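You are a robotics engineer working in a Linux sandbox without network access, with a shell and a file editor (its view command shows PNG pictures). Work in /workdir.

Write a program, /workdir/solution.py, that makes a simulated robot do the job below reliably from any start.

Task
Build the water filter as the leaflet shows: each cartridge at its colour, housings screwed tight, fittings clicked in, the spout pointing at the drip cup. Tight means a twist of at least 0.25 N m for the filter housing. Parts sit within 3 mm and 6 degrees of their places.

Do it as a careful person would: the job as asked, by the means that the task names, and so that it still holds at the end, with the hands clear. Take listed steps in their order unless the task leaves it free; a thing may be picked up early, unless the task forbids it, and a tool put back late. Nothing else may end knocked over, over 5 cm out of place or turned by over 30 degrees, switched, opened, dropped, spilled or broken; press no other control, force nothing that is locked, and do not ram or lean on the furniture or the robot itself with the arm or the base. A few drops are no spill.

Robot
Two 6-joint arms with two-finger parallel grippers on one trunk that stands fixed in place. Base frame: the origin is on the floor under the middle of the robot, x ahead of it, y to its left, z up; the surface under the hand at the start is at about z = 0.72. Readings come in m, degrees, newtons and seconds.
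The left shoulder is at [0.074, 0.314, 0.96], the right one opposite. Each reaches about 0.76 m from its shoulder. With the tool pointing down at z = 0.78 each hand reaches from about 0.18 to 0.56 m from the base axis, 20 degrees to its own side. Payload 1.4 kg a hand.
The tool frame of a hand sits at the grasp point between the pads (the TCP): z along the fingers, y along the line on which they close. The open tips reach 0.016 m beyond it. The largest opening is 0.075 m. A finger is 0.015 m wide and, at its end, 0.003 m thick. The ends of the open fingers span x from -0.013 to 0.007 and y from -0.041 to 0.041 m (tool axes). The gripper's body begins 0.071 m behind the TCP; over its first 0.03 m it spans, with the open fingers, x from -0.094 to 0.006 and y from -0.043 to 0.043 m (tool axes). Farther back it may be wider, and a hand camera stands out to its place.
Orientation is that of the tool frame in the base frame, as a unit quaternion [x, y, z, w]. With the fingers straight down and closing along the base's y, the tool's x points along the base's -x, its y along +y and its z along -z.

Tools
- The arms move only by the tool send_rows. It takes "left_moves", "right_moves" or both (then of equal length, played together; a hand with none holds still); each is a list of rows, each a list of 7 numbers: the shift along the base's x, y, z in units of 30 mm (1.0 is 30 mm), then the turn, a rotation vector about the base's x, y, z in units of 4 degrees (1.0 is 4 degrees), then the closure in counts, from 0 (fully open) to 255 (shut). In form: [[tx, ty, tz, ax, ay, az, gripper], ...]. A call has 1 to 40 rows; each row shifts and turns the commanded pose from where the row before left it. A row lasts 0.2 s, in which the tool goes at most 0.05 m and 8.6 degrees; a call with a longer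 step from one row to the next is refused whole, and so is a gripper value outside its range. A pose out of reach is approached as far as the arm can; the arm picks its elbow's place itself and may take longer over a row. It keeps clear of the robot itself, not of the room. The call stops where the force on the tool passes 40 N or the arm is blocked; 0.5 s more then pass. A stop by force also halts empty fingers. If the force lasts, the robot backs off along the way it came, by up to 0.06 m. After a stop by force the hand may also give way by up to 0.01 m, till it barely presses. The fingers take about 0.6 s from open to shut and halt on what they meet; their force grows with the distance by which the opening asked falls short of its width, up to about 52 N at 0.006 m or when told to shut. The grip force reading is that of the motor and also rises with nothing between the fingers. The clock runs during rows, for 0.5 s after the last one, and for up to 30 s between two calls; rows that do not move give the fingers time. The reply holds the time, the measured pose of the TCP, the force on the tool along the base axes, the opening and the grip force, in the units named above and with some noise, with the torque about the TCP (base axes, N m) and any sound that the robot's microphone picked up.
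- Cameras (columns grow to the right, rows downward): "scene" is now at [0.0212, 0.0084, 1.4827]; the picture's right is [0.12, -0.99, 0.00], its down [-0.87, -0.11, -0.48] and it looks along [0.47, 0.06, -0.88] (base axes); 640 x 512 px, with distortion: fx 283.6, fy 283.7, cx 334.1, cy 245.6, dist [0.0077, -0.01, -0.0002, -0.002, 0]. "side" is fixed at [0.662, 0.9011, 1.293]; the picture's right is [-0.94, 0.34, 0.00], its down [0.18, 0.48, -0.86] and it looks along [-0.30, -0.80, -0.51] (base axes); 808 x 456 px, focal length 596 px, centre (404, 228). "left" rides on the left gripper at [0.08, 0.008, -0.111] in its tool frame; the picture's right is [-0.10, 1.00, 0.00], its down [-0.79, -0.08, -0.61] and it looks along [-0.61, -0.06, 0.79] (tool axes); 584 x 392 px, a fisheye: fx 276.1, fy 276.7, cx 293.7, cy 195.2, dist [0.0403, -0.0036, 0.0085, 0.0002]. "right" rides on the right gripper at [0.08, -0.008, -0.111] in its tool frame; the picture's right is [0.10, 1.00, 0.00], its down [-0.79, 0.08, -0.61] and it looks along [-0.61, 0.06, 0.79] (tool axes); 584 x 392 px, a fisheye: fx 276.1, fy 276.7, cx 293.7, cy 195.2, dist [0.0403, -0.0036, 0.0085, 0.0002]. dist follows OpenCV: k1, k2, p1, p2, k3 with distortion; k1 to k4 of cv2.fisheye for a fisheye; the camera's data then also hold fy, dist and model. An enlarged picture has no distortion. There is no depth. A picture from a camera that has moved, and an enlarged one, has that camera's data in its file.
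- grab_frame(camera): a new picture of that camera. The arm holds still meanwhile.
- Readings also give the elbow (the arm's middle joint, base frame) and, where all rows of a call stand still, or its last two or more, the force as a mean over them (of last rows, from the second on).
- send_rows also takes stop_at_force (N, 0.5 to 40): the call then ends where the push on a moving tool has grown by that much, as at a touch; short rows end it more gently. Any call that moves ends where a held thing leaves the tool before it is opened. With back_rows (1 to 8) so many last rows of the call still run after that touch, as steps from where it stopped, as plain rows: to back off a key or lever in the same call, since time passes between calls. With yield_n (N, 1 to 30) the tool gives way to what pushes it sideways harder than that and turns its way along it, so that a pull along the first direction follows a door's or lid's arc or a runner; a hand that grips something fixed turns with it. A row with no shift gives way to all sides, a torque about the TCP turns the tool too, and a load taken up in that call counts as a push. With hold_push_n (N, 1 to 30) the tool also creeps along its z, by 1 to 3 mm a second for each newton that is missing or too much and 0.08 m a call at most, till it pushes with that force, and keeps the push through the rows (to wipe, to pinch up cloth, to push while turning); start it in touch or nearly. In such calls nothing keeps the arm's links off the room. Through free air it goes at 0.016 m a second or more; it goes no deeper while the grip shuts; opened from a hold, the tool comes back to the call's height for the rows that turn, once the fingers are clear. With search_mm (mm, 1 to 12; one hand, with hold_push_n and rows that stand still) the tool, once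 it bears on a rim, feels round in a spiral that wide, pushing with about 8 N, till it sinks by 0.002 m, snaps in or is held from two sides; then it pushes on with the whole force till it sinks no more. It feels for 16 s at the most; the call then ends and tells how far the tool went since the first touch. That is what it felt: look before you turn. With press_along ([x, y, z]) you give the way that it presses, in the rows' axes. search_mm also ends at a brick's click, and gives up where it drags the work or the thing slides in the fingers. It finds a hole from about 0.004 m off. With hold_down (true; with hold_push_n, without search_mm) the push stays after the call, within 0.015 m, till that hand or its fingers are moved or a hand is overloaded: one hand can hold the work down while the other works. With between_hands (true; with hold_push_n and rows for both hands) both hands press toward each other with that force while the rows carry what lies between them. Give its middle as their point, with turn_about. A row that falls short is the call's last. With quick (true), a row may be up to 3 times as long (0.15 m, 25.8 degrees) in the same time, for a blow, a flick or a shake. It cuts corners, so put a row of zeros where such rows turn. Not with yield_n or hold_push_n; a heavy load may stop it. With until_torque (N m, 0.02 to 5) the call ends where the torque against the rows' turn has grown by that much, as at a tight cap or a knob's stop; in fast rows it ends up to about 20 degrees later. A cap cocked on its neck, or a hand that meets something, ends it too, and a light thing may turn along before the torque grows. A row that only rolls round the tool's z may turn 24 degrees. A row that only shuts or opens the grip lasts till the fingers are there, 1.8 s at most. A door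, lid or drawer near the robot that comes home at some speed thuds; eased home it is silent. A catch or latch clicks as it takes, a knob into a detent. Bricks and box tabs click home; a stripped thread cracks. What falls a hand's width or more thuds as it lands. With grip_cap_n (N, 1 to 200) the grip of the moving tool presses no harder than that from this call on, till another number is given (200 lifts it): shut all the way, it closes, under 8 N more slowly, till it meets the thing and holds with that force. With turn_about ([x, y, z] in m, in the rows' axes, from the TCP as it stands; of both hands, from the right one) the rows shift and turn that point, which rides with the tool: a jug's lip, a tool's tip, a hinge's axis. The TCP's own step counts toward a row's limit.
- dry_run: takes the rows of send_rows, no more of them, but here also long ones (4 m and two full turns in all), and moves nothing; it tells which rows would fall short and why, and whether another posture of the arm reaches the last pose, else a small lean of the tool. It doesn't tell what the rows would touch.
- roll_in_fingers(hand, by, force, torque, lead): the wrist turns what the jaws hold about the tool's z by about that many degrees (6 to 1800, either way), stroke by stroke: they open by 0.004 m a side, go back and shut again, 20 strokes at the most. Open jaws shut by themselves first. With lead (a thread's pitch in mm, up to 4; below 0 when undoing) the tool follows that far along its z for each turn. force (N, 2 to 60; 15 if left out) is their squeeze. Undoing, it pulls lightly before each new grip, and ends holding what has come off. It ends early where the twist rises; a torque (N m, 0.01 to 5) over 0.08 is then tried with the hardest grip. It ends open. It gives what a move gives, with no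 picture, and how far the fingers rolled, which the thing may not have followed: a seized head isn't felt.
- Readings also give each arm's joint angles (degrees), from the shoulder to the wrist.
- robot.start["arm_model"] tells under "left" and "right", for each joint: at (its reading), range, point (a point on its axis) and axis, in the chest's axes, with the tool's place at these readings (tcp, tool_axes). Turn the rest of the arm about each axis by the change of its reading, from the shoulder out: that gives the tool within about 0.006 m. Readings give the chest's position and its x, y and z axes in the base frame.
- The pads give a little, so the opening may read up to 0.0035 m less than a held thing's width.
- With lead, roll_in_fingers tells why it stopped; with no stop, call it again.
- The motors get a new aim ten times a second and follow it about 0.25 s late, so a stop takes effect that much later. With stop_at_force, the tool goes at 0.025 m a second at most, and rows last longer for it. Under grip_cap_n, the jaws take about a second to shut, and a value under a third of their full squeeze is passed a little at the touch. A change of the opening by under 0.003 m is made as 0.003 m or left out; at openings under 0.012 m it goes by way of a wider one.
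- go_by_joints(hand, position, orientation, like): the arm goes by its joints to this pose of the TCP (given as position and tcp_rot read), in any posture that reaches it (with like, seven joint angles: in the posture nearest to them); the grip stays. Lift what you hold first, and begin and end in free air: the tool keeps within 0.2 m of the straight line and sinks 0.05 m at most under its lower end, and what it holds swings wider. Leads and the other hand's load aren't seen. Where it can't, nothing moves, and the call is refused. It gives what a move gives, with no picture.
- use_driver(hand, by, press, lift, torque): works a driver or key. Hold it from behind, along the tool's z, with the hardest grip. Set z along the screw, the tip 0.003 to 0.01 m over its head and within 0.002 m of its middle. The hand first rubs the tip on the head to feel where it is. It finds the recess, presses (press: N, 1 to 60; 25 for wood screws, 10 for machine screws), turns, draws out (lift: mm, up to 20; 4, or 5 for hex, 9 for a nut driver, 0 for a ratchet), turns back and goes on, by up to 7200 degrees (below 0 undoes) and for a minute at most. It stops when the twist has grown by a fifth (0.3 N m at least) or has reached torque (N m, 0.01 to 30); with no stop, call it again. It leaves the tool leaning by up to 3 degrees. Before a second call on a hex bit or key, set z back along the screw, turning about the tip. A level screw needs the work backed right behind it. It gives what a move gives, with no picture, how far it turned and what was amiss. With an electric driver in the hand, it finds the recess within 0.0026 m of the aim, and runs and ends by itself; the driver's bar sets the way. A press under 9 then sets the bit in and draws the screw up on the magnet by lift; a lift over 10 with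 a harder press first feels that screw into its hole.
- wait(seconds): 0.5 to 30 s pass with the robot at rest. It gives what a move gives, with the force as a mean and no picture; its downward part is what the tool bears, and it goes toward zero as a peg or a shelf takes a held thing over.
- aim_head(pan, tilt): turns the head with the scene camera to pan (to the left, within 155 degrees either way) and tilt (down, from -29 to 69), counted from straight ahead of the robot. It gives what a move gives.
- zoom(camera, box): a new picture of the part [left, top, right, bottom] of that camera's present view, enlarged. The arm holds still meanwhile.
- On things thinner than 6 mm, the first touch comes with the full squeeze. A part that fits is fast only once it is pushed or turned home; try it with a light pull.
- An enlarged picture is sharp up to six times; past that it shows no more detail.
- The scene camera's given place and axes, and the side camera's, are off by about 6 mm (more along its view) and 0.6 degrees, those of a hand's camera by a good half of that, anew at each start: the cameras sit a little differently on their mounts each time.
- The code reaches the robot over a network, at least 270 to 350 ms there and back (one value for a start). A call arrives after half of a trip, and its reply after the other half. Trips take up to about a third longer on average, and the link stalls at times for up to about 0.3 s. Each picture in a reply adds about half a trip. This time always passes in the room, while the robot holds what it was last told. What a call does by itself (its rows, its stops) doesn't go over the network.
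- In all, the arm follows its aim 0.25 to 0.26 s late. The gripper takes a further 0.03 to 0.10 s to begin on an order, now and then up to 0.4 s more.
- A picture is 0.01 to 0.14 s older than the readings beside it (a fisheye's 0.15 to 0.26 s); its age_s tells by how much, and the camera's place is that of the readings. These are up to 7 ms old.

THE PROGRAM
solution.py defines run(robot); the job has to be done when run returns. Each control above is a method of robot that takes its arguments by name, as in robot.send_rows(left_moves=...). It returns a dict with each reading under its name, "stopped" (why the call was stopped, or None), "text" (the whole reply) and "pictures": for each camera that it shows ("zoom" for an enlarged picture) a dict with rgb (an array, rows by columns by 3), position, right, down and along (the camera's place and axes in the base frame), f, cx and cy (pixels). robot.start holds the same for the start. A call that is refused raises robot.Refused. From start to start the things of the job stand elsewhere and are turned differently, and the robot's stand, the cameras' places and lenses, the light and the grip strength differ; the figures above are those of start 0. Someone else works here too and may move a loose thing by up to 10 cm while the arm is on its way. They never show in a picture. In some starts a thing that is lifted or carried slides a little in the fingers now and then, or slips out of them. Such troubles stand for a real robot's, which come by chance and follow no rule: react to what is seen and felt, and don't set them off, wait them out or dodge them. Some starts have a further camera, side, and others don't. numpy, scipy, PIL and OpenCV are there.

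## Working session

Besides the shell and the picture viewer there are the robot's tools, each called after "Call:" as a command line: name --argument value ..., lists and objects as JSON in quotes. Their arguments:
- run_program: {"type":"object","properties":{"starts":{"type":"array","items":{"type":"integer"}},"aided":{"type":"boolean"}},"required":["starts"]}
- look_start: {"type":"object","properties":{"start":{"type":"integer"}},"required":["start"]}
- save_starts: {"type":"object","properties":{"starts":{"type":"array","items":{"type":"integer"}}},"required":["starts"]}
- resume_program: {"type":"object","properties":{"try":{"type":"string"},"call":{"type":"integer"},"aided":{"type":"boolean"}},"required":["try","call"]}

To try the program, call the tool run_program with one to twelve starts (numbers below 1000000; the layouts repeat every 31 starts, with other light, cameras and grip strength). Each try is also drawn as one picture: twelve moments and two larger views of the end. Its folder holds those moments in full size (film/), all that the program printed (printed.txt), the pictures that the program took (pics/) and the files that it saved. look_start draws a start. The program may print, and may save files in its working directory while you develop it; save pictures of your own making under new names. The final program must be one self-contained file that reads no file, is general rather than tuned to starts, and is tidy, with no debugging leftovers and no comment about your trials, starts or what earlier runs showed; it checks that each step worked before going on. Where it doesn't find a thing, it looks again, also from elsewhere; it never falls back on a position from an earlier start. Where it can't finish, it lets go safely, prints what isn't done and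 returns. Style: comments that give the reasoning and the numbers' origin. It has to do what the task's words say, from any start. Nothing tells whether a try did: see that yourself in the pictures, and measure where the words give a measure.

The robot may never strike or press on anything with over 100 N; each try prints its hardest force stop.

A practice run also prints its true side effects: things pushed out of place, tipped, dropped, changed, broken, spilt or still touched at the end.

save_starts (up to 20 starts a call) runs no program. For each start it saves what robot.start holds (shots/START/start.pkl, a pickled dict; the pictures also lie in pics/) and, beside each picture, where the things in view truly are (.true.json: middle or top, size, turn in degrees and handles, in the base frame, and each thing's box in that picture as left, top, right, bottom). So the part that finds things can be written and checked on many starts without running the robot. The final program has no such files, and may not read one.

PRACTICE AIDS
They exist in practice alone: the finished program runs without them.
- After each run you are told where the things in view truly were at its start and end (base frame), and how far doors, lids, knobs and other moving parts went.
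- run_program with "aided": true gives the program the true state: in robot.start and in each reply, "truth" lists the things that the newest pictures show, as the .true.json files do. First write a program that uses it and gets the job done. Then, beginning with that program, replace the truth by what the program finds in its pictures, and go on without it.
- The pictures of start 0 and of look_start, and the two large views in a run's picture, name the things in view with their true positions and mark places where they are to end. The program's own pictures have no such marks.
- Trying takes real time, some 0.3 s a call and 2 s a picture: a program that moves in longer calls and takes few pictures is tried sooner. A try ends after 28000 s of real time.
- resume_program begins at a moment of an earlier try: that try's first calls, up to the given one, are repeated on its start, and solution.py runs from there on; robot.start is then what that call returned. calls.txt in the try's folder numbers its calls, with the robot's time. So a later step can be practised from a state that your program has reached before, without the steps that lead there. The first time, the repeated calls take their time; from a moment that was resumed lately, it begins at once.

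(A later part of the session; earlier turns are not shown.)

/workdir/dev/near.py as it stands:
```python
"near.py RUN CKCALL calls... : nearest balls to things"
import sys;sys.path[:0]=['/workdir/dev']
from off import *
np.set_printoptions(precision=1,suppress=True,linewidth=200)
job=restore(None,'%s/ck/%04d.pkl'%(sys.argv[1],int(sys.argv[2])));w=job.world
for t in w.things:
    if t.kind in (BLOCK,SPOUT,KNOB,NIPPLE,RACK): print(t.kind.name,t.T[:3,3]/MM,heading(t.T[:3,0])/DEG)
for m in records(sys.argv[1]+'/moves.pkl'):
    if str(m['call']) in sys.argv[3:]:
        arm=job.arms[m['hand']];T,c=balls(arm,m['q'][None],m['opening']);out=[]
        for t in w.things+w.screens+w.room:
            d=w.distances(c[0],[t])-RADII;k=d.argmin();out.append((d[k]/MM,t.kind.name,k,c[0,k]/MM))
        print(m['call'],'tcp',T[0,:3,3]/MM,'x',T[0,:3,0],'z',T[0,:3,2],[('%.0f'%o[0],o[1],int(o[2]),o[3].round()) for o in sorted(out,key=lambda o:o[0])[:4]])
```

```bash
cd /workdir && cat src/d_shapes.py src/f_world.py
```

```text
from b_kin import *
from c_fit import *

# ----------------------------------------------------------------------------------------------
# The things of the job. Sizes (mm) are those at which the edges meet close pictures of them.
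# ----------------------------------------------------------------------------------------------
TABLE = 0.72
COLLAR_X, COLLAR_Y, DECK, COLLAR_TOP, POST_TOP = (-88, 0, 88), 30, 35.3, 52.9, 59.9
SOCKET_Y, SHELF, FRAME_X, FRAME_Y, FRAME_TOP = -49.9, 13.5, -37, -50.55, 18.6
SOCKETS = {"nipple": (-112, 32.05, 5.25), "spout": (45, 44.05, 6.25), "knob": (112, 32.05, 5.25)}  # x, top, bore
STEM, SPOUT_STEM, CAP_TOP, PIN_TOP, BLOCK_TOP, RACK_TOP = 14, 18.2, 105, 115, 23.1, 12


def base_shape():
    s = Shape(3, 20)
    for x, mix, colour in zip(COLLAR_X, (BLUE, DARK, ORANGE), (NAVY, BLACK, CLAY)):
        s.patch(x - 24, x + 24, -16.4, -3.3, DECK + 0.7, mix)
        s.paint(np.array([[x + u, v, DECK] for u in range(-18, 19, 4) for v in (-13, -10, -7)]), Z, colour)
        s.top_rim(20.95, COLLAR_TOP, -1, BRIGHT, BRIGHT, (x, COLLAR_Y))
        s.top_rim(3.64, POST_TOP, 1, NONE, BRIGHT, (x, COLLAR_Y))
        s.drum(24.1, DECK, COLLAR_TOP, bore=20.8, at=(x, COLLAR_Y))
        s.drum(5, DECK, POST_TOP - 1, at=(x, COLLAR_Y))
    for x, top, bore in SOCKETS.values():
        s.top_rim(bore, top - 1, -1, BRIGHT, BRIGHT, (x, SOCKET_Y))
        s.top_rim(10.9, top, 1, ANY, BRIGHT, (x, SOCKET_Y))
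        s.flank((x, SOCKET_Y, SHELF + 3), (x, SOCKET_Y, top), 10.9, 10.9, DARK)
        s.drum(10.9, SHELF, top - 1, at=(x, SOCKET_Y))
    s.spacing = 6
    s.line((-135, 79.6, 34), (135, 79.6, 34), Z, Y, BRIGHT)
    s.line((-135, -79.7, 12.9), (135, -79.7, 12.9), Z, -Y, BRIGHT)
    middle = np.array([FRAME_X, FRAME_Y, FRAME_TOP])
    for k in (1, -1):
        s.line((k * 139.5, -15, 34), (k * 139.5, 75, 34), Z, k * X, BRIGHT)
        s.line((k * 139.5, -75, 12.9), (k * 139.5, -25, 12.9), Z, k * X, BRIGHT)
        s.line(middle + (k * 40.1, -22, 0), middle + (k * 40.1, 22, 0), Z, -k * X, BRIGHT, BRIGHT, k * X)
        s.line(middle + (-36, k * 25.7, 0), middle + (36, k * 25.7, 0), Z, -k * Y, BRIGHT, BRIGHT, k * Y)
    s.paint(np.array([[x, y, z] for x in range(-130, 131, 20) for y, z in ((70, DECK), (-65, SHELF))]), Z, WHITE)
    s.box((-139, -20, 0), (139, 79, DECK))
    s.box((-139, -79, 0), (139, 0, SHELF - 1))
    return s.close()


def ring_shape():
    s = Shape(2.5, 8)
    s.lathe(RED, (24.4, 3.15), (24.4, .85), (25.25, 0), (27.7, 0), (28.55, .85), (28.55, 3.15), (27.7, 4),
            (25.25, 4), (24.4, 3.15), (24.4, .85))
    s.drum(28.5, 0, 4, RUBBER, bore=24.4)
    return s.close()


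def cartridge_shape(mix, colour):
    s = Shape(2.5)
    s.flank((0, 0, 7), (0, 0, 98), 18.2, 18.2, mix)
    s.band(18.2, 7, mix, 1)
    s.band(18.8, 97.9, mix, -1)
    s.top_rim(18.85, CAP_TOP, 1, ANY, ANY)
    s.rim(18.8, 0, (0, -1), (1, 0), ANY, NONE, (-1, 1))
    s.flank((0, 0, CAP_TOP + 1), (0, 0, PIN_TOP - 2), 4.85, 4.85, ANY)
    s.top_rim(3.7, PIN_TOP, 1, NONE, BRIGHT)
    s.drum(18, 0, 7)
    s.drum(18, 7, 98, colour)
    s.drum(18.7, 98, CAP_TOP, WHITE)
    s.drum(4.3, CAP_TOP, PIN_TOP)
    return s.close()


def disc_shape():
    s = Shape(2, 9)
    s.lathe(GREEN, (0, 0), (21.95, 0), (22.75, .8), (22.75, 9), (21.95, 9.8), (0, 9.8))
    s.top_rim(5.6, 9.3, -1, BRIGHT, BRIGHT)
    s.drum(22.75, 0, 9.3, LEAF, bore=5.6)
    return s.close()


def housing_shape():
    s = Shape(3, 14)
    s.lathe(BLUE, (24.8, 0), (28.65, 0), (28.65, 22.7), (26.7, 22.7))
    s.lathe(BLUE, (26.7, 24), (26.7, 110), (26.2, 119), (23.2, 125), (17, 129), (0, 130))
    s.rim(24.8, 0, (0, -1), (-1, 0), NONE, BRIGHT, (1, 0))
    s.top_rim(28.65, 22.7, 1, NONE, ANY)
    s.drum(26.7, 22, 116, GLASS)
    s.drum(22, 116, 129, GLASS)
    s.pitch, s.clarity = 7, 0.8
    s.drum(28.6, 0, 21.8, NAVY, bore=24.8)
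    return s.close()


def cup_shape():
    s = Shape(2.5, stretch=(35.1, 20.6))
    s.lathe(DARK, (-5, 0), (1.2, 0), (2.55, .36), (3.55, 1.35), (3.9, 2.7), (3.9, 18.7), (3.35, 20), (2.05, 20.55),
            (-5, 20.55))
    for k in (1, -1):
        s.line((-33, k * 21.75, 20.05), (33, k * 21.75, 20.05), Z, -k * Y, BRIGHT, BRIGHT, k * Y)
        s.line((k * 36.6, -19, 20.05), (k * 36.6, 19, 20.05), Z, -k * X, BRIGHT, BRIGHT, k * X)
        s.box((-37, k * 23 - 1.4, 1), (37, k * 23 + 1.4, 19.5), BLACK)
        s.box((k * 37.6 - 1.4, -22.5, 1), (k * 37.6 + 1.4, 22.5, 19.5), BLACK)
    s.twins = [pose(None, way * k * MM) for way in (X, Y) for k in (4, -4)]
    return s.close()


def grid_shape():
    s = Shape(3.1)
    bars = np.linspace(-33.05, 33.05, 8)
    for k in (1, -1):
        s.line((-35, k * 20.4, 12), (35, k * 20.4, 12), Z, k * Y, BRIGHT, BRIGHT, -k * Y)
        s.line((-35, k * 20.4, 0), (35, k * 20.4, 0), -Z, k * Y, ANY)
        s.line((k * 2.95, -8, 25.9), (k * 2.95, 8, 25.9), Z, k * X, ANY, BRIGHT, -k * X)
        s.line((-2, k * 8.9, 25.9), (2, k * 8.9, 25.9), Z, k * Y, ANY, BRIGHT, -k * Y)
        for x in bars:
            s.line((x + k * 1.94, -16, 11.85), (x + k * 1.94, 16, 11.85), Z, k * X, BRIGHT, BRIGHT, -k * X)
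        for x in bars[:-1]:
            s.line((x + 3, k * 16.7, 12), (x + 6.4, k * 16.7, 12), Z, -k * Y, BRIGHT, BRIGHT, k * Y)
        s.box((-35, k * 18.4 - 2, 0), (35, k * 18.4 + 2, 12), METAL)
    s.box((-35, -17, 9), (35, 17, 11.8), BARS)
    s.box((-2.95, -8.9, 12), (2.95, 8.9, 25.9))
    s.twins = [pose(None, X * k * (bars[1] - bars[0]) * MM) for k in (1, -1)]
    return s.close()


def stem(s, r, length):
    """The stem of a fitting; its shoulder is the fitting's origin."""
    s.lathe(ANY, (0, -length), (r - 1, -length), (r, 1 - length), (r, -0.5))
    s.drum(r - 0.3, 0.3 - length, 0, METAL)


def knob_shape():
    s = Shape(1.5, 7)
    stem(s, 5, STEM)
    s.lathe(BLUE, (5, 0), (13.93, 0), (13.93, 18.9), (11.6, 22.2), (0, 22.2))
    s.drum(13.93, 0, 18.9, NAVY)
    s.drum(11.6, 18.9, 22.2, NAVY)
    return s.close()


def nipple_shape():
    s = Shape(1.5, 6)
    stem(s, 5, STEM)
    s.lathe(YELLOW, (5, 0), (9.7, 0), (9.7, 22), (5.65, 25), (5.65, 30), (6.7, 31), (4.7, 37.8), (0, 37.8))
    s.drum(9.7, 0, 22, BRASS)
    s.drum(5.3, 22, 37.6, BRASS)
    return s.close()


def spout_shape():
    """The outlet lies along x."""
    s = Shape(2)
    stem(s, 6.15, SPOUT_STEM)
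    bend = [(28.4 - 28.4 * np.cos(a), 0, 85 + 28.4 * np.sin(a)) for a in np.linspace(0, np.pi, 13)]
    path = [(0, 0, 28)] + bend + [(56.8, 0, 70)]
    for p, q in zip(path, path[1:]):
        s.flank(p, q, 4.7, 4.7, ANY)
    s.rim(9.7, 22.6, (0.7, 0.7), (1, 0), ANY, ANY, (-1, 0))
    s.flank((0, 0, 1), (0, 0, 21), 9.7, 9.7, ANY)
    s.rim(9.7, 0, (0, -1), (1, 0), ANY, NONE, (-1, 1))
    s.drum(9.7, 0, 22.6, METAL)
    s.drum(4.7, 22.6, 88, METAL)
    s.drum(4.7, 70, 88, METAL, at=(56.8, 0))
    for p in bend[1::2]:
        s.box(np.subtract(p, 3.5), np.add(p, 3.5), METAL)
    s.clarity = 0.85
    return s.close()


def block_shape():
    s = Shape(4)
    for k in (1, -1):
        s.line((-98.4, k * 20, BLOCK_TOP), (98.4, k * 20, BLOCK_TOP), Z, k * Y, ANY, BRIGHT, -k * Y)
        s.line((k * 98.4, -20, BLOCK_TOP), (k * 98.4, 20, BLOCK_TOP), Z, k * X, ORANGE, BRIGHT, -k * X)
        s.top_rim(5.55, BLOCK_TOP, -1, BRIGHT, BRIGHT, (k * 75.3, 0))
    s.outline_box(100.2, 30, 0, 2.8, ORANGE)
    s.box((-98.4, -20, 0), (98.4, 20, BLOCK_TOP), CLAY)
    s.box((-100.2, -30, 0), (100.2, 30, 2.8))
    s.twins = [pose(None, X * k * MM) for k in (-20, -10, 10, 20)]
    return s.close()


def rack_shape():
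    s = Shape(6)
    s.outline_box(124, 17.5, 0, 4, ORANGE)
    s.box((-124, -17.5, 0), (124, 17.5, 4), CLAY)
    for k in (1, -1):
        s.patch(-124, 124, 12 * k - 3, 12 * k + 3, 12, BRIGHT)
        s.box((-124, 12 * k - 3, 4), (124, 12 * k + 3, 12))
    return s.close()


def leaflet_shape():
    """The board stands along z and faces -x; its stand is behind it."""
    s = Shape(8, 40)
    for p, q, out in (((-211, 1), (211, 1), -Z), ((-211, 302), (211, 302), Z),
                      ((-211, 1), (-211, 302), -Y), ((211, 1), (211, 302), Y)):
        s.line((0, *p), (0, *q), -X, -X, NONE, BRIGHT, -out)
    s.paint(np.array([[0, y, z] for y in range(-200, 201, 40) for z in (5, 105, 295)]), -X, WHITE)
    s.box((0, -211, 0), (60, 211, 302))
    return s.close()


def table_shape():
    """Its origin is the front corner by the side wall; the gaps at the walls look dark."""
    s = Shape(8)
    for p, q, inner in (((0, 0), (580, 0), Y), ((0, 0), (0, 1000), X), ((580, 0), (580, 1000), -X)):
        s.line((*p, 0), (*q, 0), Z, Z, NONE, BRIGHT, inner)
    s.box((0, 0, -30), (580, 2000, 0))
    return s.close()


def finger_shape(opening):
    """Edges of the fingers that their own camera sees, in the tool frame."""
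    s = Shape(1.5)
    h, face = opening / MM / 2 + 0.3, (0.6, 0, -0.8)
    for k in (1, -1):
        for p, q, inner in (((-9.1, 0, 13), (-32.1, 0, -20), k * Y), ((5.6, 3.23, 12), (7.6, 5.52, -10), -k * Y),
                            ((7.6, 9.49, -22), (8.6, 16.78, -42), -k * Y), ((5, 0.8, 16), (5, 2.05, 16), -Z)):
            s.line(*((x, k * (h + y), z) for x, y, z in (p, q)), face, face, NONE, DARK, inner)
    s.box((-30, -1, -60), (-28, 1, -58))
    return s.close()


# Grips are poses of the TCP in the thing's frame. The pads' place that takes the thing lies at the
# very tip for low things and deeper for tall ones, which need a long line of contact.
TIP, PAD = np.array([-1.5, 0, 11]) * MM, np.array([-4, 0, 1]) * MM


class Grip:
    """cost: how ill it suits the final placing; infinite if it only serves to move the thing about."""

    def __init__(self, point, width, lean, bearing=0, anchor=TIP, cost=0.0, roll=0):
        R = attitude(bearing * DEG, lean * DEG, roll * DEG)
        self.T = pose(R, np.multiply(point, MM) - R @ anchor)
        self.width, self.cost = width * MM, cost


def low_grips(x, y, z, width, bearing=0, cost=0.0):
    """Grips at any useful lean whose fingertips reach down to height z."""
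    return [Grip((x, y, z + 5 * np.cos(lean * DEG) + 6 * abs(np.sin(lean * DEG))), width, lean, bearing, cost=cost)
            for lean in range(-20, 61, 10)]


def side_grips(heights, width, anchor, least=np.inf):
    """Grips across a round thing that stands or lies. Under a lean of `least` the camera would not
    see past the thing to where it is to go. Leans near 55 suit both a lying and a standing thing."""
    return [Grip((0, 0, z), width, lean, anchor=anchor,
                 cost=max(0, (least + 20 - lean) / 30) if least <= lean <= 90 else np.inf)
            for z in heights for lean in (-130, -110, -90, -70, -50, -20, 0, 20, 30, 40, 50, 55, 60, 70, 80, 90, 110, 130)]


def end_grips(low, high):
    """Grips on the two ends of a short thing, for when its sides are barred."""
    return [Grip((0, 0, (low + high) / 2), high - low, 90, cost=np.inf, roll=roll) for roll in (90, -90)]


def standing(height=0.0):
    return pose(None, Z * height * MM)


def lying(radius):
    return pose(spin(1, np.pi / 2), Z * radius * MM)


class Kind:
    """colour: that by which it is spotted; rests: the ways it can lie on the table; turns: how many
    turns about its z look alike; squeeze and weight in N."""

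    def __init__(self, name, shape, colour=None, rests=(), turns=1, grips=(), squeeze=0.0, weight=0.1):
        self.name, self.shape, self.colour, self.rests = name, shape, colour, rests
        self.grips, self.squeeze, self.weight = grips, squeeze, weight
        self.turns = poses(spin(2, np.arange(turns) * 2 * np.pi / turns), np.zeros(3))
        self.round = turns == ROUND


ROUND = 36
OBSTACLE = Kind("obstacle", None)
TABLE_TOP = Kind("table", table_shape())
LEAFLET = Kind("leaflet", leaflet_shape(), rests=[pose(spin(1, 28 * DEG))])
BASE = Kind("base", base_shape(), NAVY, [standing(0.7)])
BLOCK = Kind("block", block_shape(), CLAY, [standing()], 2)
RACK = Kind("rack", rack_shape(), CLAY, [standing()], 2)
# A ring squashes at the lightest squeeze across it, so it is taken by its wall.
RING = Kind("seal ring", ring_shape(), RUBBER, [standing()], ROUND,
            low_grips(0, 26.5, 0.7, 4.1) + low_grips(0, -26.5, 0.7, 4.1), 20)
CARTRIDGES = [Kind(name + " cartridge", cartridge_shape(mix, colour), colour, [standing(), lying(18.7)], ROUND,
                   side_grips((60, 80), 36, PAD, 30), 25, 1.0)
              for name, mix, colour in (("sediment", BLUE, NAVY), ("carbon", DARK, BLACK), ("ceramic", ORANGE, CLAY))]
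DISC = Kind("spacer disc", disc_shape(), LEAF, [standing()], ROUND, low_grips(0, 0, 2, 45.5), 20)
HOUSING = Kind("housing", housing_shape(), NAVY, [standing(), lying(28.65)], ROUND,
               side_grips((75, 100), 53.4, PAD, 40) + side_grips((45, 90), 53.4, TIP), 25, 1.0)
CUP = Kind("drip cup", cup_shape(), BLACK, [standing()], 2,
           low_grips(0, 0, 9, 49) + low_grips(0, 22.9, 8, 3.2, cost=0.3) + low_grips(0, -22.9, 8, 3.2, cost=0.3)
           + low_grips(37.5, 0, 8, 3.2, 90, 0.3) + low_grips(-37.5, 0, 8, 3.2, 90, 0.3), 12)
GRID = Kind("drip grid", grid_shape(), BARS, [standing()], 2,
            low_grips(0, 0, 15, 5.9, 90) + low_grips(0, 0, 15, 17.8, cost=0.4), 20)
KNOB = Kind("knob", knob_shape(), NAVY, [lying(13.93), pose(spin(1, np.pi), Z * 22.2 * MM)], ROUND,
            side_grips([12], 27.9, TIP, 20) + side_grips([-9], 10, TIP) + end_grips(-STEM, 22.2), 45)
NIPPLE = Kind("inlet nipple", nipple_shape(), BRASS, [lying(10)], ROUND,
              side_grips([15], 20, TIP, 20) + side_grips([-9], 10, TIP) + end_grips(-STEM, 38), 45)
# Taken from the side of its outlet, the spout hides its own stem from the camera: a last resort.
SPOUT = Kind("spout", spout_shape(), None, [], 1,
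             [Grip((0, 0, z), 9.8, lean, bearing, PAD, cost + abs(np.sin(bearing * DEG)) / 2 + 1.5 * (bearing == 180))
              for z, cost in ((50, 0), (75, 0.1), (92, 0.6)) for lean in range(-20, 71, 10)
              for bearing in (*range(-120, 121, 30), 180)], 50)
from e_arm import *
from scipy.sparse.csgraph import dijkstra

# ----------------------------------------------------------------------------------------------
# What stands where, and ways for an arm that keep clear of it
# ----------------------------------------------------------------------------------------------
# The hand as balls (tool frame, mm): centre, radius, and the gap to other things at which it starts
# to feel cramped. Fingertips are placed by sight; the body's shape and place are known less well.
FINGER_BALLS = np.array([[x, y, z, r, margin] for z, xs, y, r, margin in (
    (14.5, (-5.5, 3.5), 1.5, 1.5, 2), (6, (-12, -4, 4), 2.2, 2.2, 2.5), (-6, (-22, -10, 3), 4, 4, 3),
    (-21, (-33, -16, 1), 7, 7, 4), (-38, (-48, -26, -4), 12, 12, 5), (-57, (-84, -58, -32, -6), 14, 14, 6))
    for x in xs])
BODY_BALLS = np.array([[x, y, -72, 17, 7] for x in (-80, -45, -10) for y in (-31, 0, 31)]
                      + [[-44, 0, z, 31, 9] for z in (-105, -135, -165)]
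                      + [[-84, 0, -97, 18, 9], [-100, 0, -170, 37, 10], [5, 0, -127, 15, 8], [38, 0, -127, 14, 8],
                         [83, -9, -124, 24, 8], [83, 9, -124, 24, 8]])
# Balls of 40 mm along the links, as shares of the way from one joint to the next.
LINK_BALLS = [(1, 0.6), (2, 0), (2, 0.25), (2, 0.5), (2, 0.75), (3, 0), (3, 0.6)]
RADII, MARGINS = np.r_[FINGER_BALLS, FINGER_BALLS, BODY_BALLS, [[0, 0, 0, 40, 12]] * len(LINK_BALLS)][:, 3:].T * MM
# Things that stand about loose are known from afar only, so the gripper's body keeps further off them.
BERTHS = MARGINS + np.repeat([0, 6 * MM, 0], [2 * len(FINGER_BALLS), len(BODY_BALLS), len(LINK_BALLS)])
FAR = 0.09      # gaps wider than this are all the same


def balls(arm, q, opening):
    """The tool's poses and the centres of the arm's balls for a stack of motor angles."""
    T, places, _ = chain(arm.hand, q + arm.usual_slack)
    finger = FINGER_BALLS[:, :3] * MM + Y * np.broadcast_to(opening, len(q))[:, None, None] / 2
    body = np.broadcast_to(BODY_BALLS[:, :3] * MM, (len(q), len(BODY_BALLS), 3))
    hand = np.concatenate([finger, finger * [1, -1, 1], body], 1) @ T[:, :3, :3].transpose(0, 2, 1)
    links = np.stack([places[:, j] + share * (places[:, j + 1] - places[:, j]) for j, share in LINK_BALLS], 1)
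    return arm.foot @ T, apply(arm.foot, np.concatenate([hand + T[:, None, :3, 3], links], 1))


def joint_room(q):
    """How far the joints are from the ends of their ranges; negative if out of reach."""
    return np.nan_to_num(np.minimum(q - LOW, HIGH - q), nan=-1.0).min(-1)


class Thing:
    def __init__(self, kind, T, holder=None):
        self.kind, self.shape, self.T = kind, kind.shape, T
        self.holder = holder    # the thing that it rides on
        self.lost = False       # whether it has to be looked for

    @property
    def loose(self):
        return self.holder.loose if self.holder else self.kind not in (BASE, OBSTACLE)

    @property
    def centre(self):
        return apply(self.T, self.shape.centre)

    @property
    def corners(self):
        return apply(self.T, self.shape.corners)


def obstacle(low, high, T=np.eye(4)):
    """A plain box (m)."""
    shape = Shape()
    shape.box(np.divide(low, MM), np.divide(high, MM))
    thing = Thing(OBSTACLE, T)
    thing.shape = shape.close()
    return thing


def upward(T):
    """The way by which open fingers leave a thing: up, as far as the plane of their pads allows."""
    return unit(Z - T[..., :3, 1] * T[..., 2:3, 1])


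class World:
    def __init__(self):
        self.things = []
        self.screens = []       # parts of the room that can hide things
        # The table and the robot's own platform. Until the rest has been seen, the arms keep over the
        # tallest thing of the job and well away from where walls and leaflet may be.
        self.room = [obstacle((-1, -1, 0), (2, 2, TABLE)), obstacle((-0.1, -0.45, 0.79), (0.165, 0.45, 0.845)),
                     obstacle((0.1, -1, 0), (2, 2, 0.875)), obstacle((-1, -1, 0), (2, -0.42, 2)),
                     obstacle((0, -1, 0), (1, 2, 1), pose(spin(1, 25 * DEG), [0.52, 0, TABLE]))]
        # Each arm waits folded up on its own side while the other works.
        self.idle = {hand: obstacle((0, 0.31 * -s - 0.08, 1.0), (0.33, 0.31 * -s + 0.08, 1.4))
                     for hand, s in SIDE.items()}

    def move(self, thing, T):
        """Gives a thing a new pose, along with what rides on it."""
        change = T @ inv(thing.T)
        for other in self.things:
            if other.holder is thing:
                other.T = change @ other.T
        thing.T = T

    def of_kind(self, kind):
        return [thing for thing in self.things if thing.kind is kind]

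    def others(self, thing):
        """Everything that may hide a thing or be in its way."""
        return [t for t in self.things + self.screens if t is not thing]

    def distances(self, points, things):
        flat = points.reshape(-1, 3)
        nearest = np.full(len(flat), FAR)
        x, y, z = np.ascontiguousarray(flat.T)
        for thing in things:
            corners = thing.corners
            low, high = corners.min(0) - FAR, corners.max(0) + FAR
            near = np.flatnonzero((z < high[2]) & (x > low[0]) & (x < high[0]) & (y > low[1]) & (y < high[1]))
            if len(near):
                nearest[near] = np.minimum(nearest[near], thing.shape.distance(apply(inv(thing.T), flat[near])))
        return nearest.reshape(points.shape[:-1])

    def ease(self, arm, q, opening):
        """Gaps round the arm and what it holds, in units of the gap that feels cramped: one row for
        each posture, one column for each ball."""
        T, centres = balls(arm, q, opening)
        things = self.others(arm.held) + self.room + [self.idle[arm.hand]]
        ease = np.minimum((self.distances(centres, [t for t in things if t.loose]) - RADII) / BERTHS,
                          (self.distances(centres, [t for t in things if not t.loose]) - RADII) / MARGINS)
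        if arm.held is None:
            return ease
        skin = arm.held.shape.skin
        skin = apply(arm.in_hand, skin[::len(skin) // 60 + 1, :3])
        load = self.distances(skin @ T[:, :3, :3].transpose(0, 2, 1) + T[:, None, :3, 3], things)
        return np.hstack([ease, load / (7 * MM)])

    def stance_costs(self, arm, T, opening, rise, lenient=False):
        """How awkward it is to bring the hand straight down by `rise` to each of a stack of poses. What
        was planned with a margin is checked leniently later, when things are measured a little off."""
        opening, rise = np.broadcast_to(opening, len(T)), np.broadcast_to(rise, len(T))
        q = np.stack([arm.joints_for(poses(T[:, :3, :3], T[:, :3, 3] + upward(T) * share * rise[:, None]))
                      for share in (0, 0.5, 1)])
        room = joint_room(q).min(0)
        tilt = np.abs(T[:, 2, 1])       # of the line on which the fingers close
        least_room, least_tip, least_body = (0.1 * DEG, -1.4, -0.1) if lenient else (2.5 * DEG, 0, 0.3)
        cost = np.where((room > least_room) & (tilt < 0.66), np.exp(-np.abs(room) / (7 * DEG)) + tilt ** 2, np.inf)
        tips = np.r_[MARGINS < 3.5 * MM]
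        for level, closing, weight in ((q[0], 0, 1), (q[2], 0, 0.3), (q[1], 0, 0.3), (q[0], SPARE - 2 * MM, 0)):
            live = np.flatnonzero(np.isfinite(cost))
            if len(live):
                ease = self.ease(arm, level[live], opening[live] - closing)[:, :len(tips)]
                tip, body = ease[:, tips].min(1), ease[:, ~tips].min(1)
                fits = (tip > least_tip) & (body > least_body)
                cost[live[fits]] += weight * (np.exp(-tip[fits]) + 3 * np.exp(-body[fits]))
                cost[live[~fits]] = np.inf
        return cost

    def route(self, arm, goal):
        """Joint angles that lead to the goal, one straight leg after another; None if none is found.

        The legs of a random road map are checked only when the shortest way wants them."""
        draw = np.random.default_rng(1)
        levers = np.array([0.45, 0.45, 0.4, 0.25, 0.2, 0.1])
        ends = np.array([arm.q, goal])
        tight = self.ease(arm, ends, arm.opening).min(1)

        def leg_cost(a, b):
            span = norm((nodes[a] - nodes[b]) * levers)
            along = np.linspace(0, 1, int(span / 0.012) + 3)
            ease = self.ease(arm, nodes[a] + along[:, None] * (nodes[b] - nodes[a]), arm.opening).min(1)
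            # A moving arm strays from its path, so it needs wide gaps, save where it starts and ends.
            needed = np.full(len(along), 1.6)
            for end, way in ((a, along), (b, 1 - along)):
                if end < 2:
                    needed = np.minimum(needed, tight[end] - 0.3 + way * span / 0.03)
            return np.inf if np.any(ease < needed) else 0.1 + span * (1 + 20 * np.exp(-ease).mean())

        for count in (20, 60, 150):
            raised = [arm.joints_for(shifted(T, Z * up - back * unit((T[:3, 3] - waist(arm.hand)) * [1, 1, 0])))
                      for T in map(arm.tcp_at, ends) for up in (0.04, 0.09, 0.15) for back in (0, 0.4 * up, up)]
            blend = ends[0] + draw.uniform(0, 1, (8 * count, 1)) * (ends[1] - ends[0])
            blend += draw.normal([0, -10, 0, 0, 0, 0], np.sqrt(count) * np.array([3, 4, 4, 4, 3, 3]), blend.shape) * DEG
            nodes = np.vstack([raised, blend])
            nodes = nodes[joint_room(nodes) > 2 * DEG]
            nodes = np.vstack([ends, nodes[self.ease(arm, nodes, arm.opening).min(1) > 2.2][:count + 18]])
            costs = 0.1 + 1.8 * np.linalg.norm((nodes[:, None] - nodes) * levers, axis=2)  # as in free air
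            checked = np.zeros(costs.shape, bool)
            while True:
                usable = np.isfinite(costs) & (checked | (checked.sum() < 800))
                total, before = dijkstra(np.where(usable, costs, 0), indices=1, return_predecessors=True)
                if not np.isfinite(total[0]):
                    break
                path = [0]
                while path[-1] != 1:
                    path.append(before[path[-1]])
                fresh = [leg for leg in zip(path, path[1:]) if not checked[leg]]
                if not fresh:
                    return nodes[path[1:]]
                for a, b in fresh:
                    checked[a, b] = checked[b, a] = True
                    costs[a, b] = costs[b, a] = leg_cost(a, b)
        return None
```

```bash
cd /workdir && ./n 035_start10 640 690 'find|among' | cut -c1-170 | head -50; python3 dev/near.py 035_start10 $(ls runs/035_start10/ck | awk -F. '$1+0<=656{a=$1} END{print a+0}') 656 660 664 2>&1 | tail -20
```

```text
#640 held 0.78 n 69 [0.1 0 0 -0.1 -0.3 0]
#641 base 0.88 n 51 [0.8 -0.9 0.1 0.1 -0.1 -0.5]
#642 at [2.2 -3 13.4] [-0.6 1] [-2.9 -8.1 2.1]
#643 at [-0.1 -0.1 11.8] [-0.7 0.9] [-1.6 -5 1.7]
#644 at [0.6 2.3 5.5] [-0.4 0.6] [-0.9 -6.4 0.1]
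#645 held 0.75 n 53 [-0.6 0.3 0 0.4 1 0]
#645 at [0.8 2.9 5.5] [-0.8 -0.4] [-0.9 -6.4 0.1]
#647 push 8 [0.3 2.1 6.5] False None
#648 push 14 [-0.4 0.3 12.7] False None
#649 push 20 [-0.6 -2 18.8] False None
#650 REPLY None [[0.05, -0.27, -0.01]] {"right joints allow a turn about the tool's z of": [30.0, -40.0], 'heard': 'snap'}
#650 push 25 [-0.5 -1.7 23.5] True None
#654 base 0.92 n 36 [0.5 0.1 0.2 -0.1 0.2 0.3]
#654 seated inlet nipple 0.95 56 [0.2 0.9 0.4] [2.4 7.7] -0.16
#656 base 0.90 n 82 [-1.5 1 -0.7 0.1 0 0.1]
#656 seated inlet nipple 0.63 104 [-1 -0.5 1.1] [1.4 0.8] -0.01
#656 CHECKPOINT install knob 112 cpu 122
#656 PLAN knob 1.29 right 12 0 True [ 0.41 -0.1   0.75]
#659 loose 1.00 n 75 [14.1 -5.2 1 -0.6 0.3 0.5] 0.64
#660 land [-9.5 1.9 13.6]
#660 TROUBLE advance something is in the way
#660 PLAN knob 1.57 right 12 0 True [ 0.41 -0.1   0.75]
#663 loose 1.00 n 75 [1 -0.7 0.2 -0.4 0.2 -0.3] 1.0
#664 land [-9.8 2.4 15.6]
#664 TROUBLE advance something is in the way
#664 PLAN knob 1.64 right 12 35 True [ 0.41 -0.1   0.75]
#667 loose 1.00 n 90 [-1.2 0.7 1.4 -0.4 0.2 0.1] 0.76
#668 land [1.2 2.3 1.9]
#669 land [-0.7 1.4 1.8]
#670 down [0.2 1.7 1]
#671 down [0.7 0.3 1.1]
#672 grip 26.4 42.2 [0.8 0.4 1.2 -0.2 -0.1 -0.2]
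#674 held 0.99 n 69 [0.4 -1.2 -0.6 -0.7 0.4 -0.2]
#677 held 0.94 n 69 [-0.2 -0.2 0 -0.1 0.1 0]
#678 base 0.83 n 129 [0 0.1 0.1 0 -0.1 0.4]
#679 land [-1.2 0.9 -1.8]
#680 land [1.4 0.8 0.7]
#681 land [-1.1 0.3 -1.1]
#682 held 0.77 n 69 [0.2 0.3 0 0.3 -0.2 0]
#683 base 0.60 n 72 [1.2 -0.2 0.3 0.1 0 -0.1]
#684 at [0.4 0.8 3.7] [-0.1 -0.3] [-0.5 0 -1.8]
#685 held 0.92 n 48 [0.2 0.4 0.1 0.3 -0.2 0]
#685 at [0.8 0.6 3.8] [-0.4 -0.1] [-0.5 0 -1.8]
#687 push 8 [-0.8 0.2 4.2] False None
#688 push 14 [-0.8 0.1 9.5] False None
#689 REPLY None [[0.03, 0.06, -0.06]] {"right joints allow a turn about the tool's z of": [150.0, -90.0], 'heard': 'snap'}
#689 push 20 [-0.7 2.3 13] True None
block [ 426.3 -323.1  720. ] 13.009562490051687
knob [ 301.6 -229.5  733.9] -29.984067267419313
inlet nipple [411.2 122.2 751.5] 89.72319326579299
spout [ 426.3 -323.1  743.1] 102.91308682761101
rack [279.7  -2.2 720. ] 83.99228244628954
660 tcp [ 313.8 -219.1  784.5] x [-0.4 -0.7  0.5] z [-0.3 -0.5 -0.8] [('24', 'knob', 0, array([ 292., -211.,  770.])), ('28', 'housing', 49, array([399., -66., 875.])), ('34', 'spacer disc', 49, array([399., -66., 875.])), ('38', 'ceramic cartridge', 49, array([399., -66., 875.]))]
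664 tcp [ 314.5 -219.4  785.7] x [-0.4 -0.7  0.5] z [-0.3 -0.5 -0.8] [('25', 'knob', 0, array([ 293., -211.,  771.])), ('27', 'housing', 49, array([400., -66., 876.])), ('33', 'spacer disc', 49, array([400., -66., 876.])), ('37', 'ceramic cartridge', 49, array([400., -66., 876.]))]
```

```bash
cd /workdir && ./n 035_start40 600 650 'find|among' | cut -c1-170 | head -40; cat dev/near.py; cat dev/mv.py
```

```text
#603 PLAN housing 2.16 left 14 34 True [0.42 0.03 0.76]
#606 loose 0.88 n 141 [-1.8 2 -1.8 1.5 -0.3 0.2] 0.87
#607 land [4.8 2.2 -3.4]
#608 land [5.5 2.7 -2.7]
#609 land [4.9 2.1 -3.9]
#610 land [5.5 2.9 -3.5]
#611 down [6.2 2.2 -2]
#612 down [5.5 2.8 -1.3]
#613 down [6.9 2.5 -1.8]
#613 TROUBLE advance something is in the way
#619 PLAN housing 2.7 left 33 34 True [ 0.42 -0.05  0.76]
#622 loose 0.88 n 138 [-1.3 0.5 0.8 -0.1 0 0.1] 0.82
#623 land [5.3 1.2 -3.2]
#624 land [5 1.8 -3.6]
#625 land [4.8 2 -2.7]
#626 land [4.9 1.1 -2.3]
#627 REPLY stopped in row 11 (left hand): the force on the tool passed its limit at 40 N 
#628 TROUBLE advance stopped in row 11 (left hand): the force on the tool passed its limit at 40 N 
#629 PLAN housing 3.29 left 14 34 True [0.42 0.03 0.76]
#632 loose 0.77 n 138 [6.4 -0.7 -0.9 1 -0.2 0.3] 0.94
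#633 land [1 -0.6 3.6]
#634 down [1.2 -0.1 4.6]
#635 down [1.5 -0.4 3.3]
#636 down [-0.3 -1.8 2.9]
#637 grip 53.5 25.6 [0.2 -1.2 3.1 -0.1 -0.3 -0.1]
#639 held 0.72 n 109 [2.1 -1.5 -1.7 -0.1 0.3 0.1]
#642 held 0.91 n 107 [0.1 -0.3 0.2 -0.7 -0.2 0]
#643 base 0.83 n 76 [-1.1 0.9 -0.4 0 0.1 0.1]
#643 under 0.97 n 58 [0.3 -3 0 -0.5 0 0]
#644 land [-2.5 -0.8 0.8]
#645 land [-1.5 -0.7 1.9]
#646 land [-1.1 -0.7 2.9]
#647 land [0.9 -1.2 1.6]
#648 held 1.06 n 105 [0 0.1 0 0 -0.1 0]
#649 base 0.80 n 123 [0.4 0.2 -0.3 0.1 0 0.1]
#649 under 0.70 n 47 [0.6 -2.9 0.3 0.5 -0.2 0]
#650 at [0.8 -0.2 103.3] [0 0] [-0.2 0.9 -0.6]
"near.py RUN CKCALL calls... : nearest balls to things"
import sys;sys.path[:0]=['/workdir/dev']
from off import *
np.set_printoptions(precision=1,suppress=True,linewidth=200)
job=restore(None,'%s/ck/%04d.pkl'%(sys.argv[1],int(sys.argv[2])));w=job.world
for t in w.things:
    if t.kind in (BLOCK,SPOUT,KNOB,NIPPLE,RACK): print(t.kind.name,t.T[:3,3]/MM,heading(t.T[:3,0])/DEG)
for m in records(sys.argv[1]+'/moves.pkl'):
    if str(m['call']) in sys.argv[3:]:
        arm=job.arms[m['hand']];T,c=balls(arm,m['q'][None],m['opening']);out=[]
        for t in w.things+w.screens+w.room:
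            d=w.distances(c[0],[t])-RADII;k=d.argmin();out.append((d[k]/MM,t.kind.name,k,c[0,k]/MM))
        print(m['call'],'tcp',T[0,:3,3]/MM,'x',T[0,:3,0],'z',T[0,:3,2],[('%.0f'%o[0],o[1],int(o[2]),o[3].round()) for o in sorted(out,key=lambda o:o[0])[:4]])
"mv.py RUN FROM TO : compact moves"
import sys;sys.path[:0]=['/workdir/dev']
from off import *
np.set_printoptions(precision=1,suppress=True,linewidth=200)
for m in records(sys.argv[1]+'/moves.pkl'):
    if int(sys.argv[2])<=m['call']<=int(sys.argv[3]):
        h=m['hand'];T=forward(h,m['q']);A=forward(h,m['aims'][-1]);d=difference(A,T)/U6
        print(m['call'],h[0],m['who'][:6],len(m['aims']),(T[:3,3]/MM).round(),'lag',d[:3],'%.1f'%norm(d[3:]),'dq',(m['aims'][-1]-m['q'])/DEG,'F',m['force'].round(),'q',(m['q']/DEG).round(),'op %.0f'%(m['opening']/MM),str(m['stop'] or '')[30:50])
```

```bash
cd /workdir && python3 dev/mv.py 035_start10 657 670 | cut -c1-190; echo; python3 dev/mv.py 035_start40 604 636 | cut -c1-190; ls runs/035_start40/ck | tr '\n' ' '
```

```text
657 r follow 17 [ 310. -215.  784.] lag [-4.1 -5.  -4.6] 1.2 dq [-0.   0.3  1.5 -1.2 -0.9  0.7] F [2. 3. 2.] q [ 31.  48.   8.  63. -14. -24.] op 34 
658 r grip 1 [ 309. -216.  784.] lag [-3.1 -4.1 -4.3] 0.9 dq [-0.1  0.3  1.2 -1.1 -0.7  0.4] F [-2. -1.  2.] q [ 31.  48.   8.  63. -14. -24.] op 42 
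660 r shake 12 [ 313. -220.  788.] lag [  8.6  -1.4 -11.7] 2.6 dq [-1.1  1.  -0.2 -3.  -0.4  0.3] F [-5.  1.  4.] q [ 31.  49.   6.  65. -15. -26.] op 42 
661 r follow 1 [ 313. -221.  789.] lag [14.  -0.5 -6. ] 3.6 dq [-1.2 -0.1 -0.6 -2.9 -0.6 -0.1] F [-6.  2.  0.] q [ 31.  49.   6.  65. -15. -26.] op 42 
662 r grip 1 [ 313. -221.  789.] lag [14.1 -0.5 -6. ] 3.7 dq [-1.3 -0.1 -0.6 -2.9 -0.6 -0.1] F [-7. -0.  0.] q [ 31.  49.   6.  65. -15. -26.] op 42 
664 r shake 12 [ 314. -221.  789.] lag [  8.9  -1.8 -13.6] 2.6 dq [-1.2  1.3 -0.3 -3.3 -0.3  0.2] F [-7. -0.  4.] q [ 31.  49.   6.  65. -15. -26.] op 42 
665 r follow 5 [ 316. -218.  783.] lag [1.4 0.8 2.6] 1.7 dq [ 0.4 -1.1  0.9 -0.9 -0.9  0.6] F [-1. -1.  0.] q [ 33.  46.  11.  58. -21. -18.] op 42 
666 r grip 1 [ 316. -218.  783.] lag [1.4 0.8 2.5] 1.7 dq [ 0.4 -1.1  0.9 -0.9 -0.9  0.6] F [ 2.  0. -2.] q [ 33.  46.  11.  58. -21. -18.] op 42 
668 r shake 10 [ 318. -217.  776.] lag [-1.5 -1.6  0.1] 0.5 dq [ 0.1 -0.1  0.5 -0.2 -0.4  0.3] F [ 2.  1. -0.] q [ 34.  48.  11.  57. -21. -19.] op 42 
669 r shake 10 [ 316. -218.  776.] lag [-0.  -1.4 -0.5] 0.5 dq [-0.  -0.1  0.4 -0.4 -0.4  0.2] F [-1. -0. -1.] q [ 34.  48.  11.  57. -21. -19.] op 42 
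670 r shake 14 [ 321. -220.  750.] lag [-0.7 -2.2 -0.3] 0.5 dq [-0.1 -0.3  0.8 -0.7 -0.4 -0.1] F [ 2.  1. -1.] q [ 33.  52.  10.  53. -22. -19.] op 42 

604 l follow 21 [341. 372. 797.] lag [-6.3 -4.   5.2] 1.5 dq [ 0.7 -1.6  1.1  1.1 -1.5  0.3] F [2. 2. 1.] q [ 31.  17.  47.  14. -19. -49.] op 67 
605 l grip 1 [341. 372. 797.] lag [-6.1 -4.2  5.5] 1.5 dq [ 0.7 -1.7  1.2  1.1 -1.5  0.2] F [ 1. -0.  2.] q [ 31.  17.  47.  14. -19. -49.] op 67 
607 l shake 10 [343. 374. 789.] lag [-3.2 -2.7  8.1] 0.9 dq [ 0.2 -2.1  0.5  1.7 -0.7  0.7] F [-2. -1. -0.] q [ 32.  19.  47.  11. -19. -49.] op 67 
608 l shake 10 [343. 374. 789.] lag [-4.  -3.1  7.4] 1.0 dq [ 0.3 -2.   0.7  1.4 -1.   0.8] F [-0.  0.  1.] q [ 32.  19.  47.  11. -19. -49.] op 67 
609 l shake 10 [343. 374. 788.] lag [-3.4 -2.5  8.7] 1.0 dq [ 0.3 -2.2  0.5  1.7 -0.9  0.8] F [ 0.  1. -2.] q [ 32.  19.  47.  11. -19. -49.] op 67 
610 l shake 10 [343. 375. 789.] lag [-3.9 -3.4  8.2] 0.8 dq [ 0.2 -2.2  0.7  1.7 -0.8  0.5] F [-0. -0. -2.] q [ 32.  19.  47.  11. -19. -49.] op 67 
611 l shake 17 [359. 371. 751.] lag [-4.  -2.4  6.8] 0.8 dq [ 0.3 -1.8  0.8  1.2 -0.7  0.8] F [ 3.  2. -2.] q [ 30.  29.  46.   2. -19. -51.] op 67 
612 l shake 10 [358. 372. 751.] lag [-3.3 -2.9  6.1] 0.7 dq [ 0.1 -1.6  0.9  0.9 -0.7  0.4] F [0. 1. 0.] q [ 30.  29.  46.   2. -19. -51.] op 67 
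613 l shake 10 [359. 371. 751.] lag [-4.7 -2.6  6.5] 1.0 dq [ 0.3 -1.6  0.6  1.7 -0.8  1. ] F [-0. -0. -2.] q [ 30.  29.  46.   1. -19. -51.] op 67 
614 l shake 15 [348. 375. 791.] lag [-3.6 -1.6  8.5] 0.9 dq [ 0.5 -2.1  0.4  1.7 -0.9  0.9] F [ 0.  1. -2.] q [ 31.  19.  47.  11. -19. -50.] op 67 
615 l follow 15 [387. 428. 869.] lag [-5.8 -2.8  5.7] 1.9 dq [-0.4 -0.3 -0.6  2.5  0.3  0.2] F [-10.  -0.  -1.] q [13. 29.  6. 54. 14. 15.] op 67 
616 l follow 9 [486. 377. 966.] lag [-5.3 -3.7  2.3] 2.0 dq [-0.4  0.4 -1.1  2.4 -0.2  0.6] F [-13.  -1.  -5.] q [  6.  38. -32.  78.   0.  51.] op 67 
618 l follow 13 [280. 446. 935.] lag [-3.5 -1.4  7.4] 0.3 dq [ 0.6 -1.4 -1.   2.4 -0.7  0.4] F [6. 2. 2.] q [ 37. -30.  55.  24. -10.  17.] op 67 
620 l follow 13 [360. 395. 803.] lag [-0.7 -2.2  6.9] 1.4 dq [ 0.4 -1.3  0.   1.2 -1.5  0.6] F [-1.  0.  1.] q [ 30.  14.  48.   8. -11. -54.] op 67 
621 l grip 1 [360. 395. 803.] lag [-0.7 -2.1  6.9] 1.3 dq [ 0.4 -1.3  0.   1.2 -1.4  0.6] F [-4. -0.  2.] q [ 30.  14.  48.   8. -11. -54.] op 67 
623 l shake 10 [360. 394. 792.] lag [-3.9 -1.8  8.1] 0.7 dq [ 0.4 -2.2  0.6  1.5 -0.8  0.6] F [-1. -0.  1.] q [ 30.  16.  48.   5. -11. -54.] op 67 
624 l shake 10 [360. 395. 792.] lag [-3.6 -2.4  8.5] 1.0 dq [ 0.4 -2.3  0.7  1.4 -1.   0.6] F [ 0. -0. -0.] q [ 30.  16.  48.   6. -11. -54.] op 67 
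625 l shake 10 [360. 395. 793.] lag [-3.3 -2.5  7.5] 1.0 dq [ 0.4 -1.9  0.4  1.6 -1.1  0.7] F [-0. -1. -1.] q [ 30.  16.  49.   5. -11. -54.] op 67 
626 l shake 10 [360. 394. 793.] lag [-3.5 -1.6  7.1] 0.8 dq [ 0.5 -1.8  0.4  1.5 -0.9  0.6] F [-3. -2.  2.] q [ 30.  16.  49.   5. -11. -54.] op 67 
628 l shake 17 [375. 393. 752.] lag [-2.9 -2.6  8.3] 1.5 dq [ 0.4 -2.2  1.1  0.6 -1.3  1. ] F [-1.  0.  0.] q [ 28.  27.  47.  -4. -10. -56.] op 67  the force on the to
629 l shake 16 [358. 395. 803.] lag [1.1 0.1 2.5] 0.3 dq [-0.  -0.4 -0.1  0.3 -0.1 -0. ] F [ 2.  0. -0.] q [ 30.  14.  48.   8. -11. -54.] op 67 
630 l follow 2 [348. 369. 804.] lag [ 0.5 -0.5  1.6] 0.5 dq [ 0.1  0.1 -0.5  0.8 -0.5  0.2] F [-4. -4.  2.] q [ 31.  16.  46.  14. -19. -50.] op 67 
631 l grip 1 [348. 369. 804.] lag [ 0.4 -0.8  1.6] 0.6 dq [ 0.   0.1 -0.5  0.8 -0.5  0.2] F [-2. -3.  2.] q [ 31.  16.  46.  14. -19. -50.] op 67 
633 l shake 11 [357. 367. 796.] lag [ 0.7 -0.1  1.6] 0.4 dq [-0.1 -0.4  0.1 -0.1  0.   0. ] F [ 2.  1. -0.] q [ 29.  19.  45.  12. -19. -52.] op 67 
634 l shake 19 [372. 365. 758.] lag [ 1.3  0.2 -0.3] 0.3 dq [-0.1  0.1 -0.  -0.4  0.2 -0.3] F [-1. -2.  2.] q [ 28.  28.  44.   3. -19. -54.] op 67 
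635 l shake 10 [373. 364. 757.] lag [0.8 0.5 0.9] 0.4 dq [ 0.  -0.1 -0.  -0.1 -0.1  0.2] F [ 1.  0. -1.] q [ 28.  29.  44.   3. -19. -54.] op 67 
636 l shake 10 [371. 363. 756.] lag [2.6 2.  1.3] 0.4 dq [ 0.1 -0.  -0.5  0.2  0.1  0.1] F [-2. -1.  1.] q [ 28.  28.  45.   3. -19. -54.] op 67 
0000.pkl 0006.pkl 0044.pkl 0081.pkl 0230.pkl 0278.pkl 0296.pkl 0318.pkl 0344.pkl 0372.pkl 0405.pkl 0428.pkl 0455.pkl 0489.pkl 0527.pkl 0666.pkl 0704.pkl 0769.pkl 0817.pkl 0844.pkl 0895.pkl 0945.pkl 0990.pkl 1144.pkl 
```

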